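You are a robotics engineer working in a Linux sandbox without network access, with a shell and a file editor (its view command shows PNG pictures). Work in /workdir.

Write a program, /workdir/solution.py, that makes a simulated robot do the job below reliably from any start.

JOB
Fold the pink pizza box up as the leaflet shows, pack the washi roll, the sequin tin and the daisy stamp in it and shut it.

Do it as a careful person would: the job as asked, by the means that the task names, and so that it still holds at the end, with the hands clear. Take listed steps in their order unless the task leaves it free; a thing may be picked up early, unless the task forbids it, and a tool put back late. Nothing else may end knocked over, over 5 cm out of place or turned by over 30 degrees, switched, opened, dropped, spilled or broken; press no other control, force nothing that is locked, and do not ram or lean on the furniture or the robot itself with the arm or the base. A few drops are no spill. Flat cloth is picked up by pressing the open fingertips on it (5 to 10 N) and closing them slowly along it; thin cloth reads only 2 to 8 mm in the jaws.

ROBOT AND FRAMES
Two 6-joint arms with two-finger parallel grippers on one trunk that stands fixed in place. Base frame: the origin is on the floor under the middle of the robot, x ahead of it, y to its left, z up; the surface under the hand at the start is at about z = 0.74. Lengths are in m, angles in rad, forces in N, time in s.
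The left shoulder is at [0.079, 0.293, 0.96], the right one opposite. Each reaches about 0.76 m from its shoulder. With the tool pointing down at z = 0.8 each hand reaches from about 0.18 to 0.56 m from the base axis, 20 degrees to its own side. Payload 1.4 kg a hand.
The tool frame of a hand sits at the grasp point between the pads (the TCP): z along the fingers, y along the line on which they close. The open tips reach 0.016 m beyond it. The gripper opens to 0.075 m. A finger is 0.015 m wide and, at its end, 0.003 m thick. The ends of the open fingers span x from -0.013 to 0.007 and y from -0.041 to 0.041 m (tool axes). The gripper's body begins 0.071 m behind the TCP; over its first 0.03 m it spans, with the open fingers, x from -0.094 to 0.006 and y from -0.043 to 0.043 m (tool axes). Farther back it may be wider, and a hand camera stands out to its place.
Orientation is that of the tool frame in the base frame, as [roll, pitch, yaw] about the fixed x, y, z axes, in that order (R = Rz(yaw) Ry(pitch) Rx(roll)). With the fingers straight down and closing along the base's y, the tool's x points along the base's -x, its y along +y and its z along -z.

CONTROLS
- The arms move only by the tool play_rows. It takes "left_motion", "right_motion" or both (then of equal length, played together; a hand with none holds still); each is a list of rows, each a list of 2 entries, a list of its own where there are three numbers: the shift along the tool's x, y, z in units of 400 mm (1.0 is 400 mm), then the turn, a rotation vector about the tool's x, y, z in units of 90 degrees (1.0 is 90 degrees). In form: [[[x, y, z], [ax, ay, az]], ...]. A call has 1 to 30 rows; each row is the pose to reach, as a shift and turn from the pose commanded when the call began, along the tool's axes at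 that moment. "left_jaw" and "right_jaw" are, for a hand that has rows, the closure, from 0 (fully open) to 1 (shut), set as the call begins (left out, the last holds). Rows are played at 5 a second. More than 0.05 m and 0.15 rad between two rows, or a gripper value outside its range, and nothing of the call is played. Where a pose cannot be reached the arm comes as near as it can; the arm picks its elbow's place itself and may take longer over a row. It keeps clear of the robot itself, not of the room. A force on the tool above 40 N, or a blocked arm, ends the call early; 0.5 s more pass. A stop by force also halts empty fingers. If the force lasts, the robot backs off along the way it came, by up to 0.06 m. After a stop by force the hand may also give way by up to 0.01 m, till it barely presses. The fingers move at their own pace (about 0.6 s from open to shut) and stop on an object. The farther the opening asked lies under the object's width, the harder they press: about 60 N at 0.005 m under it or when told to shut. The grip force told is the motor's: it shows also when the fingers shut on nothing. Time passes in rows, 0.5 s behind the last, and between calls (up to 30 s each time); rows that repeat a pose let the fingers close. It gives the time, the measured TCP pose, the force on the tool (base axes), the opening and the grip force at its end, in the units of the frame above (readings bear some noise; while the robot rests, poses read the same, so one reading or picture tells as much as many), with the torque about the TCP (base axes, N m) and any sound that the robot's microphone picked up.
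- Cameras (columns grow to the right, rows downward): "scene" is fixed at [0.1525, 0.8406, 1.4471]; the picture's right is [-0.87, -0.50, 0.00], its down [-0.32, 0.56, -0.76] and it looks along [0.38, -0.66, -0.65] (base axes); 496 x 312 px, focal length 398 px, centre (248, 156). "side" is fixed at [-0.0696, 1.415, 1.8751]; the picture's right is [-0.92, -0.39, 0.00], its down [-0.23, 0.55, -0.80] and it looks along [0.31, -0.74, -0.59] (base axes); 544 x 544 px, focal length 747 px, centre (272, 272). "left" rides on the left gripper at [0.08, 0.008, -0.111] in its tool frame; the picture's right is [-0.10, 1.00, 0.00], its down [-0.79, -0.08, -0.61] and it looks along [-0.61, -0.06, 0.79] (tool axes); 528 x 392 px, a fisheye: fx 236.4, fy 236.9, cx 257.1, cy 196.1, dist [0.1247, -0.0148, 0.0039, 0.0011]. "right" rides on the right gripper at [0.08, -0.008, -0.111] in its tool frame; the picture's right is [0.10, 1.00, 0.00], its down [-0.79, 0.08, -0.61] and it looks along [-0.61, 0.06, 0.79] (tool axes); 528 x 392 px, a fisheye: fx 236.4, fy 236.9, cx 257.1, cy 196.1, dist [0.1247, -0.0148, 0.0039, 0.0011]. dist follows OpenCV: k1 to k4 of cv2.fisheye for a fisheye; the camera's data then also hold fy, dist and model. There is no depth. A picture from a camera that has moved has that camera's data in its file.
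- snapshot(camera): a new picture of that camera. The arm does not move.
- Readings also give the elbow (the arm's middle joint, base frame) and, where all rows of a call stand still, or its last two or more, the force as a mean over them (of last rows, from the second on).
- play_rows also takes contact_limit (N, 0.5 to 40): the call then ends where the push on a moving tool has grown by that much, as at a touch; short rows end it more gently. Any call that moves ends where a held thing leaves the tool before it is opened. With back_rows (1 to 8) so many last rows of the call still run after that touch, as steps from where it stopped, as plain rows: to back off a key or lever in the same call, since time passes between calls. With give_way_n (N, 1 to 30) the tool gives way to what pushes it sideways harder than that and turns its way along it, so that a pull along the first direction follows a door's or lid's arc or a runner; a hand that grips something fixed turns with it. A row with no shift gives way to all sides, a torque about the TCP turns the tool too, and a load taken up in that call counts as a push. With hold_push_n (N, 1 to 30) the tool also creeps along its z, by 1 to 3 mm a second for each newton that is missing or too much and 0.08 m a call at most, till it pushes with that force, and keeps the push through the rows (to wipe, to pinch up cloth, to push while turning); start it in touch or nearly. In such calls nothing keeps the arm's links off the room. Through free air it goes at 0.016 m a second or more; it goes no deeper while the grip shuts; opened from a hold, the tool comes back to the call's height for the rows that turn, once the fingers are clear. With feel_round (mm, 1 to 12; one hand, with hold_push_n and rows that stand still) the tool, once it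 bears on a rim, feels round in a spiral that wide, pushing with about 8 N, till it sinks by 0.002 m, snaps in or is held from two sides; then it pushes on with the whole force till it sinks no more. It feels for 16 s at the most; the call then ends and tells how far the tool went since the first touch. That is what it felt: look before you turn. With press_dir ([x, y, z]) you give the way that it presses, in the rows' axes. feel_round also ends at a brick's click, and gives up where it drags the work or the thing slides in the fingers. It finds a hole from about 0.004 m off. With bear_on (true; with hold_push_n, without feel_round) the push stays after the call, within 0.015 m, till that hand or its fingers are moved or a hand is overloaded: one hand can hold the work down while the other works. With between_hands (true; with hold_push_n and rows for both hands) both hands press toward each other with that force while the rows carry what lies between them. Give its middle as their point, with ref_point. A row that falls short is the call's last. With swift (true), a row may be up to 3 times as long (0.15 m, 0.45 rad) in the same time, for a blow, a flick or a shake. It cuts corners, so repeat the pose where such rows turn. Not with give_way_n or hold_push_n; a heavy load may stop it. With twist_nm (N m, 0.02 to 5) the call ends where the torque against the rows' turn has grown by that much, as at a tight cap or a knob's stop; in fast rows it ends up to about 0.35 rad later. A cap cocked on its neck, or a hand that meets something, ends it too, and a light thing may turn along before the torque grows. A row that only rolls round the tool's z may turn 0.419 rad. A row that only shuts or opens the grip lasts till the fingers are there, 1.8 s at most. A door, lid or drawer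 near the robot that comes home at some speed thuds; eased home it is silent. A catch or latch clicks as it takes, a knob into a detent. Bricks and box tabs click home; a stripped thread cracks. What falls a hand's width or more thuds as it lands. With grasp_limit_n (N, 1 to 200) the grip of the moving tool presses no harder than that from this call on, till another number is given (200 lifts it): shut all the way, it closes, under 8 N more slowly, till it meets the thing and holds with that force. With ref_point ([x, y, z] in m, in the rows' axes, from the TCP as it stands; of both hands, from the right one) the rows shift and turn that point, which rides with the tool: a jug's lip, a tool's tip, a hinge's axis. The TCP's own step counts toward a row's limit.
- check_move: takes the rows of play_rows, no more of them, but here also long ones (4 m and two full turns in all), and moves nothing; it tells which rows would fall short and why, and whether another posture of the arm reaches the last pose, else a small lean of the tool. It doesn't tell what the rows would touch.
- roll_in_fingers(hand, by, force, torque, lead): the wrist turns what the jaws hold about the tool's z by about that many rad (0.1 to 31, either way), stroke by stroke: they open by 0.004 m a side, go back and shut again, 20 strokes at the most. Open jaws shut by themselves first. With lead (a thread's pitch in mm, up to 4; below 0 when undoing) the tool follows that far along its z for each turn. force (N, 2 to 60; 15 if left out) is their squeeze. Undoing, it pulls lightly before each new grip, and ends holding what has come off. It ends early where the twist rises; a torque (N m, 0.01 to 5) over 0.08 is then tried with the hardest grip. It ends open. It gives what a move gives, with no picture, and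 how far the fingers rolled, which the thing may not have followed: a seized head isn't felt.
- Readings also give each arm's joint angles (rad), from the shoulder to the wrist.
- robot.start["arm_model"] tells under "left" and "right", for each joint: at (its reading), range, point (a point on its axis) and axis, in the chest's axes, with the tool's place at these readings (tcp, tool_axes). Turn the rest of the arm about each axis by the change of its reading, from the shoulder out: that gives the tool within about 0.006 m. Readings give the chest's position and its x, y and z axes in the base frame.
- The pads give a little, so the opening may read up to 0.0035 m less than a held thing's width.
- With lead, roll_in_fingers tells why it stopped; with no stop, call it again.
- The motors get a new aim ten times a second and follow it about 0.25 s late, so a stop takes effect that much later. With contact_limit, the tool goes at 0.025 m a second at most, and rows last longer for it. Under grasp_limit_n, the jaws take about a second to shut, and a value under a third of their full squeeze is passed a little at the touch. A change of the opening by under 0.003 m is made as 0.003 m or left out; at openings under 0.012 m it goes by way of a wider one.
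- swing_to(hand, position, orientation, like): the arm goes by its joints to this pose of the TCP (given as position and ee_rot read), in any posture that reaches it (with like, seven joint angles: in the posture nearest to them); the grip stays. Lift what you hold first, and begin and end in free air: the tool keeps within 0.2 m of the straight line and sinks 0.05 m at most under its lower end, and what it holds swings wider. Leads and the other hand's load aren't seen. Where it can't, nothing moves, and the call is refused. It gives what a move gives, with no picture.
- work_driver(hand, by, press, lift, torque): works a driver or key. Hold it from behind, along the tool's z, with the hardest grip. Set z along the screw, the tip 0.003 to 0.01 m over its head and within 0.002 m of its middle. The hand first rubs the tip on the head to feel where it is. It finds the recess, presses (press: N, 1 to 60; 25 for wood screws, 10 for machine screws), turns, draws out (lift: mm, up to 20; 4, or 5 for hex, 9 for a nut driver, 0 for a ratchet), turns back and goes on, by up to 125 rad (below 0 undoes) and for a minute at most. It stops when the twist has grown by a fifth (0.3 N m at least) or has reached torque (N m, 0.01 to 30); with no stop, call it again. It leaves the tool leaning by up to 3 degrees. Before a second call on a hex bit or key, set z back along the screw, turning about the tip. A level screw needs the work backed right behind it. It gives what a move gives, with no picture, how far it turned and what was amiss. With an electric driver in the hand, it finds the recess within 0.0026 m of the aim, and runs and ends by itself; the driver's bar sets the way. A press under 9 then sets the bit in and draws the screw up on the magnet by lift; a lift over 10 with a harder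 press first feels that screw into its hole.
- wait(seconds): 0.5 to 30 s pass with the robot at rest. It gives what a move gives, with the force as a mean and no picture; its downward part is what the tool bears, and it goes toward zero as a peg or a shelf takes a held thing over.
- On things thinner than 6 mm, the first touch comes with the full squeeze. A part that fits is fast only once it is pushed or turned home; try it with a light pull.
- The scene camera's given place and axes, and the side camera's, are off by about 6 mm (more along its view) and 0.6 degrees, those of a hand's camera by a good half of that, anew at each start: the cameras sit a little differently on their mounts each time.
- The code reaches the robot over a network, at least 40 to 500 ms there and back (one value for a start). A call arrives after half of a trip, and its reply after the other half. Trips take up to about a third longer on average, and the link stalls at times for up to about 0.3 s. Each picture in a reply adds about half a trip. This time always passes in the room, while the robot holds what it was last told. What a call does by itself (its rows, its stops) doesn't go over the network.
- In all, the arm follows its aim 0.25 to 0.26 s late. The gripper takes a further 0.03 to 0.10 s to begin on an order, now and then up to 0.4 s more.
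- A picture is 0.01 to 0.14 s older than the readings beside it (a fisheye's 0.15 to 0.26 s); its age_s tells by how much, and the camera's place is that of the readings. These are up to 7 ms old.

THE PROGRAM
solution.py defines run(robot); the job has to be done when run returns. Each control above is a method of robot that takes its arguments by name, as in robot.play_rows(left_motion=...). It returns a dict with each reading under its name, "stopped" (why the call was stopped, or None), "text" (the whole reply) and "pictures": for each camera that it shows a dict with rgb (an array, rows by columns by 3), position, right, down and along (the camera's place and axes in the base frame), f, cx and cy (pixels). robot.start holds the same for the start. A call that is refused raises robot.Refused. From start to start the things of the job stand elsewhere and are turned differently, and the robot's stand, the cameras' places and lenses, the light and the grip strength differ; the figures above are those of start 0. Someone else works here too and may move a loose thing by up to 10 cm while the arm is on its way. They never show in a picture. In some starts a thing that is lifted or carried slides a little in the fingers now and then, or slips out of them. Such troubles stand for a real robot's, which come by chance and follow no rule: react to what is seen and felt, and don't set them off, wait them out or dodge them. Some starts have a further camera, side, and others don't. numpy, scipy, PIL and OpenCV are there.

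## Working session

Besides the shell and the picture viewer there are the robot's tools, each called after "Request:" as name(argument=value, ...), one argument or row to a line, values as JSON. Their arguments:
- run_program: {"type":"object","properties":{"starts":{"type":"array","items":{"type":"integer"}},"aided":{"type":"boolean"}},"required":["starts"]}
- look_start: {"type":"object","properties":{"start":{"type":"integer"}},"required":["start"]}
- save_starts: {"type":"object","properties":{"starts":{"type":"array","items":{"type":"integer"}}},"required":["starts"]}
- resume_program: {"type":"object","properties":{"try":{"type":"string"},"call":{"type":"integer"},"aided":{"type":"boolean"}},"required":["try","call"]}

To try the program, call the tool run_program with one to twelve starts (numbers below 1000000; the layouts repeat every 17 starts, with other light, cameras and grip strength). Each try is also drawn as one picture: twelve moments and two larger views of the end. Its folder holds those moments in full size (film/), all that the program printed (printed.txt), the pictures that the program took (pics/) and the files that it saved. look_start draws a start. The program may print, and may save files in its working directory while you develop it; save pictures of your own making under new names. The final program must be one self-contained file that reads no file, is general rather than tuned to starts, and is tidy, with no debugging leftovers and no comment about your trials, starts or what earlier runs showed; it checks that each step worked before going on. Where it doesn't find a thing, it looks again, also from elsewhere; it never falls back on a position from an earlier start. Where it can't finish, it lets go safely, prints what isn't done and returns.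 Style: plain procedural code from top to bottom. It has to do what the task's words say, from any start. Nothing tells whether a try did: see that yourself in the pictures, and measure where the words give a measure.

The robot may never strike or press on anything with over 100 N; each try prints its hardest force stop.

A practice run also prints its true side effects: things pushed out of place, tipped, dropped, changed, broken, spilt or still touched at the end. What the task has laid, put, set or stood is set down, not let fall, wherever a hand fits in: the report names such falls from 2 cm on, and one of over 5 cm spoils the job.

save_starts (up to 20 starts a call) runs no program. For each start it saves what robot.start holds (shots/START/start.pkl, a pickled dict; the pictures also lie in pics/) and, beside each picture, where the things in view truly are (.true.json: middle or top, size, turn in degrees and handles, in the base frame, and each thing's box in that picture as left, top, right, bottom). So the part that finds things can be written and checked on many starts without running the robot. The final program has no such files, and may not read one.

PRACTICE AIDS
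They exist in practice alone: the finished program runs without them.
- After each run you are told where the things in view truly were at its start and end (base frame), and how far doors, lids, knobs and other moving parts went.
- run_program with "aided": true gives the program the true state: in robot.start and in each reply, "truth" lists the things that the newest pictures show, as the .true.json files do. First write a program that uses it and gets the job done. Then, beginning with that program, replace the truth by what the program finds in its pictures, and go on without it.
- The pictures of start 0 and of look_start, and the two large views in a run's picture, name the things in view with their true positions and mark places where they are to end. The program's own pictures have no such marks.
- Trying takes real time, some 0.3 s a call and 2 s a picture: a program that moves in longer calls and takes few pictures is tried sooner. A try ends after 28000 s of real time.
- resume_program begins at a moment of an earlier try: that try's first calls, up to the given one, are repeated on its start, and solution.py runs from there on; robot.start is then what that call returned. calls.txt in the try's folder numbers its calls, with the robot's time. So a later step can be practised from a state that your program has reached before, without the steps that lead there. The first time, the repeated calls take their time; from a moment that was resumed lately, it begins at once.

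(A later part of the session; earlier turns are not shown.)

```bash
cd /workdir && for r in 050 059 060 067 069; do echo "=== $r"; cat runs/${r}_start14/solution.py; done
```

```text
=== 050
import sys; sys.path.insert(0,'/workdir/dev')
from harness import *
def run(robot):
    rig=begin(robot,('049_start14','left'))
    try: work(rig)
    finally: finish(rig)
K=['Ls','Rs','fw','top','bw','lid','Lw','Rw','flap']
FRONT=SimpleNamespace(panel='front wall',pose=pose((0,-.097,.0033),np.array([np.cross(Z,Y),Z,Y]).T@turn(Y,-28*DEG)))
def both(rig,grips,angles,place=None):
    goal=bent(rig,angles,None if place is None else (place[0],place[1],place[2]*DEG));xs=states(rig.x,goal,4*DEG)
    follow(rig,{h:[gripping(x,g) for x in xs] for h,g in grips.items()},rest=2);rig.x=goal
def wg(sx,t,s,r=102,y=212): return grip_on(('left' if sx<0 else 'right')+' wing',(sx*r,y),(-sx*np.sin(t*DEG),-np.cos(t*DEG)),s)
def work(rig):
    T=lambda t,h=('left','right'):tell(rig,t,h,K);robot=rig.robot
    jobs=[(wg(-1,33,1),(.479,.19,32),35,(.459,.19,32),9,34,152),
          (wg(1,35,-1),(.402,.178,61),0,(.402,.178,61),0,54,152),
          (grip_on('flap',(0,270),(np.sin(37*DEG),-np.cos(37*DEG)),-1),(.457,.23,10),11,(.457,.23,10),23,3,148)]
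    for g,a,pa,b,pb,bw,end in jobs[1:]:
        G={'left':g,'right':FRONT}
        travel(rig,.27,jaws={'left':0},left=easy_pose('left',(.36,.38,1.02)))
        both(rig,{'right':FRONT},{'floor':pa},a);T('moved',['right'])
        loosen(rig,'box',[.003,.003,.02]);loosen(rig,'back wall',.06);loosen(rig,'floor',.01);print(look(rig,'left','right'),crease(rig,'back wall'),crease(rig,'floor'));T('looked',[])
        rest=crease(rig,'back wall')
        pinch(rig,'left',g,.04,.2);T('pinched')
        both(rig,G,{'floor':pb,'back wall':bw,g.panel:end},b);T('bent');robot.snapshot(camera='scene')
        robot.wait(seconds=7);T('waited')
        both(rig,G,{'back wall':43,'floor':pb if g.panel!='flap' else 0,g.panel:end*.59});T('back')
        let_go(rig,'left');T('free')
        mark(rig,g.panel.split()[0])
=== 059
import sys; sys.path.insert(0,'/workdir/dev')
from harness import *
def run(robot):
    rig=begin(robot,('048_start14','back'))
    try: work(rig);shut(rig)
    finally: finish(rig)
K=['Ls','Rs','bw','lid','Lw','Rw','flap']
FRONT=SimpleNamespace(panel='front wall',pose=pose((0,-.097,.0033),np.array([np.cross(Z,Y),Z,Y]).T@turn(Y,-28*DEG)))
def both(rig,grips,angles,place=None):
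    goal=bent(rig,angles,None if place is None else (place[0],place[1],place[2]*DEG));xs=states(rig.x,goal,4*DEG)
    follow(rig,{h:[gripping(x,g) for x in xs] for h,g in grips.items()},rest=2);rig.x=goal
def wg(sx,t,s,r=102,y=212): return grip_on(('left' if sx<0 else 'right')+' wing',(sx*r,y),(-sx*np.sin(t*DEG),-np.cos(t*DEG)),s)
def work(rig):
    T=lambda t,h=():tell(rig,t,h,K);robot=rig.robot
    jobs=[(wg(-1,33,1),(.479,.19,32),35,(.459,.19,32),12,38,115),
          (wg(1,35,-1),(.402,.178,61),0,(.402,.178,61),0,52,130),
          (grip_on('flap',(0,270),(np.sin(37*DEG),-np.cos(37*DEG)),-1),(.45,.21,10),10,(.45,.21,10),15,12,125)]
    for g,a,pa,b,pb,bw,end in jobs:
        G={'left':g,'right':FRONT}
        travel(rig,.25,jaws={'left':0},left=easy_pose('left',(.36,.38,1.0)))
        both(rig,{'right':FRONT},{'floor':pa},a)
        loosen(rig,'box',[.003,.003,.02]);loosen(rig,'back wall',.06);loosen(rig,'floor',.01);look(rig,'left','right')
        pinch(rig,'left',g,.04,.2)
        both(rig,G,{'floor':pb,'back wall':bw,g.panel:end},b)
        robot.wait(seconds=7);T('waited')
        if g.panel=='flap': both(rig,G,{'back wall':42,'floor':0,g.panel:end*.6},(.43,.18,8))
        else: both(rig,G,{'back wall':42,g.panel:end*.6})
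        let_go(rig,'left');T('free')
    travel(rig,.25,jaws={'left':0},left=easy_pose('left',(.36,.38,1.0)))
    both(rig,{'right':FRONT},{},(.42,.17,8));let_go(rig,'right')
    travel(rig,.14,jaws={'right':0},right=easy_pose('right',(.36,.0,.90)))
    loosen(rig,'box',[.003,.003,.02]);loosen(rig,'back wall',.08);print(look(rig,'left','right'),crease(rig,'back wall'));T('looked')
    mark(rig,'flap')
def shut(rig):
    T=lambda t,h=():tell(rig,t,h,K);robot=rig.robot
    B=box_pose(rig.x);inward=-B[:3,1]
    S=lambda y,z,lean=50:shovel('right',apply(B,(-.02,y*MM,z*MM)),-inward,lean,0)
    travel(rig,.09,jaws={'right':1},right=S(-62,62))
    go(rig,'right',S(-62,51),step=.003);bear(rig,right=-6*Z);bear(rig,right=-12*Z-3*inward)
    rig.x=bent(rig,{'back wall':crease(rig,'back wall')-10})
    t=shovel('left',apply(placed_panels(rig.x)['lid'],(.02,.226,-.0014)),inward,53,0)
    travel(rig,.2,jaws={'left':1},left=shifted(t,-inward*.05));go(rig,'left',t,step=.008)
    sweep(rig,'left','lid',(20,226),{'back wall':90},inward,(53,50),.5,0);T('90')
    y=226
    for lid,lean in ((19,(50,48)),(35,(48,42)),(52,(42,35))):
        y-=6
        sweep(rig,'left','lid',(20,y),{'lid':lid},inward,lean,1.5,0);T('lid%d'%lid)
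    bear(rig,right=-5*Z);bear(rig,right=NO_PUSH);go(rig,'right',S(-70,60),S(-100,74),step=.008)
    sweep(rig,'left','lid',(20,208),{'lid':63},inward,(35,32),1.8,0);T('up',['left'])
    mark(rig,'lid63')
    go(rig,'right',S(-80,75),step=.008);go(rig,'right',S(-53,74),step=.004,push=-2.5*inward);T('tucked',['left','right'])
    xs=states(rig.x,bent(rig,{'lid':74}),2*DEG)
    follow(rig,{'left':[shovel('left',apply(placed_panels(x)['lid'],(.02,.208,-.0014)),inward,32,0) for x in xs],'right':[S(*p) for p in np.linspace((-53,74),(-55,56),len(xs)+1)[1:]]},{'left':-3.5*Z});rig.x=xs[-1];T('lowered',['left','right'])
    go(rig,'right',S(-70,60),S(-110,75),step=.008,push=NO_PUSH);T('away')
    sweep(rig,'left','lid',(20,215),{'lid':90},inward,(32,25),4,0);T('shut')
    bear(rig,left=-8*Z);robot.wait(seconds=8);T('waited')
    lift_off(rig,'left',.13);T('off');robot.wait(seconds=30);T('later')
    robot.snapshot(camera='right');robot.snapshot(camera='scene')
=== 060
import sys; sys.path.insert(0,'/workdir/dev')
from harness import *
def run(robot):
    rig=begin(robot,('050_start14','right'))
    try: work(rig);shut(rig)
    finally: finish(rig)
K=['Ls','Rs','bw','lid','Lw','Rw','flap']
FRONT=SimpleNamespace(panel='front wall',pose=pose((0,-.097,.0033),np.array([np.cross(Z,Y),Z,Y]).T@turn(Y,-28*DEG)))
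def both(rig,grips,angles,place=None):
    goal=bent(rig,angles,None if place is None else (place[0],place[1],place[2]*DEG));xs=states(rig.x,goal,4*DEG)
    follow(rig,{h:[gripping(x,g) for x in xs] for h,g in grips.items()},rest=2);rig.x=goal
def wg(sx,t,s,r=102,y=212): return grip_on(('left' if sx<0 else 'right')+' wing',(sx*r,y),(-sx*np.sin(t*DEG),-np.cos(t*DEG)),s)
def work(rig):
    T=lambda t,h=():tell(rig,t,h,K);robot=rig.robot
    jobs=[(grip_on('flap',(0,270),(np.sin(37*DEG),-np.cos(37*DEG)),-1),(.45,.21,10),10,(.45,.21,10),12,25,96)]
    for g,a,pa,b,pb,bw,end in jobs:
        G={'left':g,'right':FRONT}
        travel(rig,.25,jaws={'left':0},left=easy_pose('left',(.36,.38,1.0)))
        both(rig,{'right':FRONT},{'floor':pa},a)
        loosen(rig,'box',[.003,.003,.02]);loosen(rig,'back wall',.06);loosen(rig,'floor',.01);look(rig,'left','right')
        pinch(rig,'left',g,.04,.2)
        both(rig,G,{'floor':pb,'back wall':bw,g.panel:end},b)
        robot.wait(seconds=7);T('waited')
        if g.panel=='flap': both(rig,G,{'back wall':42,'floor':0,g.panel:end*.6},(.43,.18,8))
        else: both(rig,G,{'back wall':42,g.panel:end*.6})
        let_go(rig,'left');T('free')
    travel(rig,.25,jaws={'left':0},left=easy_pose('left',(.36,.38,1.0)))
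    both(rig,{'right':FRONT},{},(.42,.17,8));let_go(rig,'right')
    travel(rig,.14,jaws={'right':0},right=easy_pose('right',(.36,.0,.90)))
    loosen(rig,'box',[.003,.003,.02]);loosen(rig,'back wall',.08);print(look(rig,'left','right'),crease(rig,'back wall'));T('looked')
    mark(rig,'flap')
def shut(rig):
    T=lambda t,h=():tell(rig,t,h,K);robot=rig.robot
    B=box_pose(rig.x);inward=-B[:3,1]
    S=lambda y,z,lean=50:shovel('right',apply(B,(-.02,y*MM,z*MM)),-inward,lean,0)
    travel(rig,.09,jaws={'right':1},right=S(-62,62))
    go(rig,'right',S(-62,51),step=.003);bear(rig,right=-6*Z);bear(rig,right=-12*Z-3*inward)
    rig.x=bent(rig,{'back wall':crease(rig,'back wall')-10})
    t=shovel('left',apply(placed_panels(rig.x)['lid'],(.02,.226,-.0014)),inward,53,0)
    travel(rig,.2,jaws={'left':1},left=shifted(t,-inward*.05));go(rig,'left',t,step=.008)
    sweep(rig,'left','lid',(20,226),{'back wall':90},inward,(53,50),.5,0);T('90')
    y=226
    for lid,lean in ((19,(50,48)),(35,(48,42)),(52,(42,35))):
        y-=6
        sweep(rig,'left','lid',(20,y),{'lid':lid},inward,lean,1.5,0);T('lid%d'%lid)
    bear(rig,right=-5*Z);bear(rig,right=NO_PUSH);go(rig,'right',S(-75,58),S(-110,76),step=.008)
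    sweep(rig,'left','lid',(20,208),{'lid':63},inward,(35,32),1.8,0);T('up',['left'])
    mark(rig,'lid63')
    go(rig,'right',S(-85,79),step=.008);go(rig,'right',S(-53,74),step=.004,push=-3.2*inward);T('tucked',['left','right'])
    xs=states(rig.x,bent(rig,{'lid':74}),2*DEG)
    follow(rig,{'left':[shovel('left',apply(placed_panels(x)['lid'],(.02,.208,-.0014)),inward,32,0) for x in xs],'right':[S(*p) for p in np.linspace((-53,74),(-55,56),len(xs)+1)[1:]]},{'left':-3.5*Z});rig.x=xs[-1];T('lowered',['left','right'])
    go(rig,'right',S(-70,60),S(-110,75),step=.008,push=NO_PUSH);T('away')
    sweep(rig,'left','lid',(20,215),{'lid':90},inward,(32,25),4,0);T('shut')
    bear(rig,left=-8*Z);robot.wait(seconds=8);T('waited')
    lift_off(rig,'left',.13);T('off');robot.wait(seconds=30);T('later')
    robot.snapshot(camera='right');robot.snapshot(camera='scene')
=== 067
import sys; sys.path.insert(0,'/workdir/dev')
from harness import *
def run(robot):
    rig=begin(robot,('060_start14','flap'))
    try: shut(rig)
    finally: finish(rig)
K=['bw','lid','flap']
def shut(rig):
    T=lambda t,h=('left','right'):tell(rig,t,h,K);robot=rig.robot
    B=box_pose(rig.x);inward=-B[:3,1]
    S=lambda y,z,lean=50:shovel('right',apply(B,(0,y*MM,z*MM)),-inward,lean,0)
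    travel(rig,.09,jaws={'right':1},right=S(-62,62))
    go(rig,'right',S(-62,51),step=.003);bear(rig,right=-6*Z);bear(rig,right=-12*Z-3*inward)
    L=lambda x,a,lean:shovel('left',apply(placed_panels(x)['lid'],(0,.117+a*MM,-.0014)),inward,lean,0)
    F=lambda x,lean=48:shovel('right',apply(placed_panels(x)['flap'],(0,.271,-.0014)),-inward,lean,0)
    rig.x=bent(rig,{'back wall':32,'flap':54})
    t=L(rig.x,109,53)
    travel(rig,.2,jaws={'left':1},left=shifted(t,-inward*.05));go(rig,'left',t,step=.008)
    for ang,a,lean,f in (({'back wall':90},(109,70),(53,50),.8),({'lid':30},(70,55),(50,48),1.8),({'lid':57},(55,50),(48,42),2.2)):
        xs=states(rig.x,bent(rig,ang),4*DEG);n=len(xs)
        follow(rig,{'left':[L(*k) for k in zip(xs,np.linspace(*a,n),np.linspace(*lean,n))]},{'left':[f*placed_panels(x)['lid'][:3,2] for x in xs]});rig.x=xs[-1];T('swept',['left'])
    insist(rig,'left');T('insisted',['left'])
    bear(rig,right=-5*Z);bear(rig,right=NO_PUSH)
    go(rig,'right',S(-75,58),S(-110,80),S(-95,125),shifted(F(rig.x),.012*Z),step=.012);T('over')
    mark(rig,'over')
    go(rig,'right',F(rig.x),step=.004)
    for ang,f,down in (({'flap':80,'lid':59},1.5,2),({'flap':103,'lid':61},3,2.3),({'lid':70},3,3.5),({'lid':78,'flap':101},3,4)):
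        xs=states(rig.x,bent(rig,ang),3*DEG);n=placed_panels(xs[-1])['flap'][:3,2]
        follow(rig,{'right':[F(x) for x in xs],'left':[L(x,50,42) for x in xs]},{'right':f*n,'left':inward*max(f*-n@inward,1.2)-down*Z});rig.x=xs[-1];T('tuck')
    follow(rig,{'right':[S(*p) for p in np.linspace((-58,53),(-90,70),6)],'left':[rig.aim['left']]*6},{'right':NO_PUSH,'left':.7*inward-4*Z});T('away')
    xs=states(rig.x,bent(rig,{'lid':90}),2*DEG)
    follow(rig,{'left':[L(x,50,42) for x in xs]},{'left':-10*Z});T('shut')
    robot.wait(seconds=8);T('waited')
    travel(rig,.12,right=easy_pose('right',(.36,-.05,.9)))
    lift_off(rig,'left',.2);T('off',());robot.wait(seconds=30);T('later',())
    robot.snapshot(camera='right');robot.snapshot(camera='scene')
=== 069
import sys; sys.path.insert(0,'/workdir/dev')
from harness import *
def run(robot):
    rig=begin(robot,('067_start14','over'))
    try: shut(rig)
    finally: finish(rig)
K=['bw','lid','flap']
def shut(rig):
    T=lambda t,h=('left','right'):tell(rig,t,h,K);robot=rig.robot
    B=box_pose(rig.x);inward=-B[:3,1]
    S=lambda y,z,lean=48:shovel('right',apply(B,(0,y*MM,z*MM)),-inward,lean,0)
    H=lambda y,z,lean=40:shovel('left',apply(B,(0,y*MM,z*MM)),inward,lean,0)
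    go(rig,'right',S(-71,100),step=.004,push=-.5*Z);T('on')
    go(rig,'left',shifted(rig.aim['left'],.015*Z-.005*inward),H(65,72),H(61,58),step=.008,push=NO_PUSH);bear(rig,left=-1*Z);T('backstop')
    for p,f,g,down in (((-68,91),.9,1,1.2),((-63,84),1.9,1.1,1.7),((-57,78),2.8,.9,2.6),((-52,74),3.2,.6,3.2),((-53,64),3.2,.6,7),((-54,53),3,.6,10)):
        follow(rig,{'right':between(rig.aim['right'],S(*p),.003),'left':[rig.aim['left']]},{'right':-f*inward-g*Z,'left':f*inward-down*Z});T('tucked',['right'])
    follow(rig,{'right':[S(*p) for p in np.linspace((-58,55),(-85,70),6)],'left':[rig.aim['left']]*6},{'right':NO_PUSH,'left':-10*Z});T('away')
    go(rig,'right',S(-80,105),S(-40,100,35),step=.012);T('above')
    go(rig,'right',S(-45,51,35),step=.004,push=-3*Z);T('shut')
    bear(rig,right=-8*Z);robot.wait(seconds=8);T('waited');lift_off(rig,'left',.25)
    lift_off(rig,'right',.25);T('off',());robot.wait(seconds=30);T('later',())
    robot.snapshot(camera='right');robot.snapshot(camera='scene')
```

```bash
cd /workdir && ls runs/069_start14 runs/069_start14/pics | head -50; cat runs/069_start14/printed.txt; cat shots/0/pics/000_scene.true.json | head -150; ls shots/0 shots/0/pics
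```

```text
runs/069_start14:
calls.txt
film
film.png
log.pkl
pics
printed.txt
solution.py

runs/069_start14/pics:
454_right.json
454_right.png
455_scene.json
455_scene.png
[363 930s] on bw=90 lid=63 flap=54 box 420,172,7 est+1+1-0 |l at 1,28,75.8 err 1.3,-0.1,-1.6 F [ 1 -1  2] |r at -1,-72,98.8 err -0.9,-0.9,-1.2 F [0 0 2]
[365 934s] backstop bw=90 lid=63 flap=54 box 420,172,7 est+1+1-0 |l at -1,61,58.8 err -1.3,-0.4,0.8 F [-3  0  4] |r at -1,-72,97.9 err -0.8,-1.2,-2.1 F [-1  1  2]
[366 935s] tucked bw=90 lid=66 flap=67 box 420,172,7 est+1+1-0 |r at -1,-71,85.5 err -1.2,-2.8,-5.5 F [-2 -3  2]
[367 937s] tucked bw=90 lid=68 flap=84 box 420,172,7 est+1+1-0 |r at -1,-66,77.7 err -1.2,-2.9,-6.3 F [-8 -6  1]
[368 938s] tucked bw=90 lid=72 flap=88 box 420,172,7 est+1+1-0 |r at 1,-62,76.6 err 0.6,-5.5,-1.4 F [-7 -9  3]
[369 940s] tucked bw=90 lid=72 flap=108 box 420,172,7 est+1+1-0 |r at 2,-57,69.5 err 1.7,-5.1,-4.5 F [-6 -7  2]
[370 942s] tucked bw=90 lid=78 flap=114 box 420,172,7 est+1+1-0 |r at 1,-56,58.8 err 0.7,-2.7,-5.2 F [ 1 -4  2]
[371 943s] tucked bw=90 lid=81 flap=113 box 420,172,7 est+1+1-0 |r at 0,-55,50.8 err 0.2,-1.0,-2.2 F [ 1 -2  3]
[372 946s] away bw=90 lid=90 flap=91 box 420,172,7 est+1+1-0 |l at -2,58,55.6 err -1.6,-2.7,-2.4 F [ 1  1 13] |r at 1,-87,66.4 err 0.6,-1.7,-3.6 F [ 6  3 -2]
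[373 948s] above bw=90 lid=90 flap=90 box 420,172,7 est+1+1-0 |l at -2,58,55.5 err -1.6,-2.8,-2.5 F [ 0  1 12] |r at -1,-37,99.2 err -1.3,2.6,-0.8 F [-8 -5  0]
[374 951s] shut bw=90 lid=93 flap=88 box 420,171,7 est+1+2-0 |l at -1,58,54.9 err -1.4,-2.9,-3.1 F [ 1  1 12] |r at -5,-50,47.5 err -5.0,-4.5,-3.5 F [-1  0  5]
[376 961s] waited bw=90 lid=93 flap=87 box 420,171,7 est+1+2-0 |l at -1,58,54.9 err -1.3,-2.8,-3.1 F [ 0  1 12] |r at -5,-50,46.4 err -4.8,-4.7,-4.6 F [ 1  0 11]
[380 972s] off bw=90 lid=94 flap=86 box 420,172,7 est+1+1-0
[381 1002s] later bw=90 lid=94 flap=86 box 420,172,7 est+1+1-0
{"time_s": 0.0, "things": [{"name": "pink pizza box", "centre": [0.422, 0.224, 0.741], "size": [0.153, 0.138, 0.003], "yaw": -38.0, "tilt": 0, "foot_top_z": [0.74, 0.743], "box": [247, 166, 325, 225]}, {"name": "washi roll", "centre": [0.449, -0.203, 0.752], "size": [0.044, 0.044, 0.016], "yaw": 47.0, "tilt": 0, "foot_top_z": [0.744, 0.76], "box": [339, 98, 346, 109]}, {"name": "pink pizza box inside", "top": [0.423, 0.225, 0.743], "size": [0.126, 0.101], "yaw": -38.0}, {"name": "sequin tin", "centre": [0.412, -0.137, 0.752], "size": [0.046, 0.046, 0.017], "yaw": 59.0, "tilt": 0, "foot_top_z": [0.744, 0.761], "box": [334, 110, 350, 123]}, {"name": "daisy stamp", "centre": [0.346, -0.103, 0.753], "size": [0.048, 0.032, 0.018], "yaw": 39.0, "tilt": 0, "foot_top_z": [0.744, 0.762], "box": [350, 123, 370, 135]}, {"name": "pink pizza box front wall", "centre": [0.364, 0.151, 0.741], "moves": "turns", "axis": [-0.79, 0.62, 0.0], "pivot": [0.379, 0.17, 0.741], "now": -0.0, "shut_open": [90.0, 0.0], "box": [296, 161, 343, 208]}, {"name": "pink pizza box wall top", "centre": [0.347, 0.129, 0.741], "moves": "turns", "axis": [-0.79, 0.62, 0.0], "pivot": [0.35, 0.132, 0.741], "now": -0.0,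 "shut_open": [90.0, 0.0], "box": [313, 162, 345, 201]}, {"name": "pink pizza box inner wall", "centre": [0.331, 0.108, 0.741], "handles": [[0.321, 0.096, 0.741]], "moves": "turns", "axis": [-0.79, 0.62, 0.0], "pivot": [0.345, 0.127, 0.741], "now": 0.0, "shut_open": [90.0, 0.0], "box": [316, 158, 360, 200]}, {"name": "pink pizza box left front ear", "centre": [0.284, 0.211, 0.741], "handles": [[0.278, 0.188, 0.741]], "moves": "turns", "axis": [-0.79, 0.62, 0.0], "pivot": [0.302, 0.235, 0.741], "now": -0.0, "shut_open": [90.0, 0.0], "box": [325, 201, 354, 222]}, {"name": "pink pizza box left side", "centre": [0.343, 0.286, 0.741], "moves": "turns", "axis": [0.62, 0.79, 0.0], "pivot": [0.362, 0.271, 0.741], "now": -0.0, "shut_open": [90.0, 0.0], "box": [272, 208, 335, 240]}, {"name": "pink pizza box right front ear", "centre": [0.442, 0.087, 0.741], "handles": [[0.425, 0.072, 0.741]], "moves": "turns", "axis": [-0.79, 0.62, 0.0], "pivot": [0.461, 0.11, 0.741], "now": -0.0, "shut_open": [90.0, 0.0], "box": [288, 152, 314, 166]}, {"name": "pink pizza box right side", "centre": [0.501, 0.162, 0.741], "moves": "turns", "axis": [-0.62, -0.79, 0.0], "pivot": [0.482, 0.177, 0.741], "now": -0.0, "shut_open": [90.0, 0.0], "box": [241, 155, 295, 180]}, {"name": "goods tray", "centre": [0.404, -0.146, 0.746], "size": [0.14, 0.23, 0.012], "yaw": 47.0, "tilt": 0, "foot_top_z": [0.74, 0.752], "box": [325, 93, 385, 145]}, {"name": "pink pizza box back wall", "centre": [0.479, 0.298, 0.741], "moves": "turns", "axis": [0.79, -0.62, 0.0], "pivot": [0.465, 0.279, 0.741], "now": -0.0, "shut_open": [90.0, 0.0], "box": [228, 180, 271, 231]}, {"name": "pink pizza box left back ear", "centre": [0.4, 0.359, 0.741], "handles": [[0.42, 0.369, 0.741]], "moves": "turns", "axis": [0.79, -0.62, 0.0], "pivot":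 [0.383, 0.338, 0.741], "now": 0.0, "shut_open": [90.0, 0.0], "box": [250, 225, 281, 245]}, {"name": "pink pizza box right back ear", "centre": [0.558, 0.235, 0.741], "handles": [[0.567, 0.254, 0.741]], "moves": "turns", "axis": [0.79, -0.62, 0.0], "pivot": [0.542, 0.213, 0.741], "now": 0.0, "shut_open": [90.0, 0.0], "box": [223, 168, 247, 185]}]}shots/0:
pics
start.pkl

shots/0/pics:
000_left.json
000_left.png
000_left.true.json
000_right.json
000_right.png
000_right.true.json
000_scene.json
000_scene.png
000_scene.true.json
000_side.json
000_side.png
000_side.true.json
```

View /workdir/start0/pics/000_scene.png

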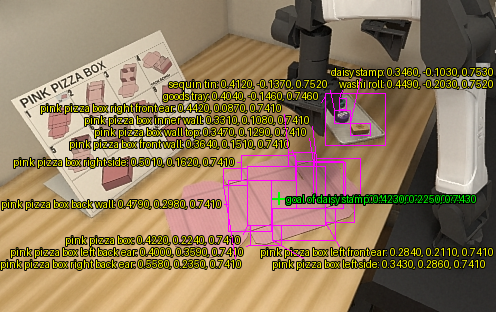

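```bash
cd /workdir && cat > /tmp/g0.py <<'E'
import json,glob,numpy as np,cv2
ims=[]
for n in range(17):
    T={}
    for f in glob.glob(f'shots/{n}/pics/*.true.json'):
        for t in json.load(open(f))['things']: T[t['name']]=t
    print(n,' '.join(f"{k[:5]}({T[k]['centre'][0]:.3f},{T[k]['centre'][1]:.3f},{T[k]['yaw']:.0f})" for k in ('goods tray','washi roll','sequin tin','daisy stamp') if k in T), 'side' if glob.glob(f'shots/{n}/pics/*side.png') else '', [k for k in T if not k.startswith('pink') and k not in ('goods tray','washi roll','sequin tin','daisy stamp')])
    im=cv2.imread(f'shots/{n}/pics/000_right.png')[20:280,60:460];cv2.putText(im,str(n),(4,14),0,.5,(0,255,0));ims.append(im)
cv2.imwrite('v/a.png',np.vstack([np.hstack(ims[i:i+4]) for i in range(0,16,4)]))
E
python3 /tmp/g0.py
```

```text
0 goods(0.404,-0.146,47) washi(0.449,-0.203,47) sequi(0.412,-0.137,59) daisy(0.346,-0.103,39) side []
1 goods(0.428,-0.157,-96) washi(0.357,-0.138,-96) sequi(0.427,-0.169,-84) daisy(0.500,-0.157,-104) side []
2 goods(0.422,-0.243,128) washi(0.486,-0.208,128) sequi(0.414,-0.234,140) daisy(0.370,-0.294,120) side []
3 goods(0.611,-0.183,-172) washi(0.613,-0.110,-172) sequi(0.599,-0.185,-160) daisy(0.629,-0.253,-180) side []
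4 goods(0.360,-0.079,-103) washi(0.293,-0.051,-103) sequi(0.357,-0.091,-91) daisy(0.432,-0.088,-111) side []
5 goods(0.531,-0.259,-138) washi(0.491,-0.198,-138) sequi(0.522,-0.267,-126) daisy(0.586,-0.307,-146) side []
6 goods(0.443,-0.249,-34) washi(0.392,-0.301,-34) sequi(0.453,-0.255,-22) daisy(0.477,-0.185,-42) side []
7 goods(0.333,-0.113,86) washi(0.404,-0.130,86) sequi(0.334,-0.101,98) daisy(0.260,-0.116,78) side []
8 goods(0.370,-0.190,-18) washi(0.336,-0.255,-18) sequi(0.381,-0.194,-6) daisy(0.384,-0.119,-26) side []
9 goods(0.305,-0.247,-53) washi(0.240,-0.280,-53) sequi(0.312,-0.256,-41) daisy(0.358,-0.197,-61) side []
10 washi(0.412,-0.125,-61) sequi(0.487,-0.111,-49) daisy(0.540,-0.058,-69) side []
11 goods(0.419,-0.082,68) washi(0.481,-0.120,68) sequi(0.423,-0.071,80) daisy(0.349,-0.062,60) side []
12 washi(0.566,-0.067,75) sequi(0.503,-0.025,87) daisy(0.428,-0.026,67) side []
13 goods(0.488,-0.211,131) washi(0.550,-0.173,131) sequi(0.480,-0.202,143) daisy(0.439,-0.264,123) side []
14 goods(0.520,-0.082,99) washi(0.593,-0.082,99) sequi(0.518,-0.070,111) daisy(0.450,-0.101,91) side []
15 goods(0.512,-0.129,-117) washi(0.454,-0.085,-117) sequi(0.507,-0.139,-105) daisy(0.580,-0.155,-125) side []
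16 goods(0.477,-0.148,-171) washi(0.477,-0.075,-171) sequi(0.465,-0.150,-159) daisy(0.497,-0.217,-179) side []
```

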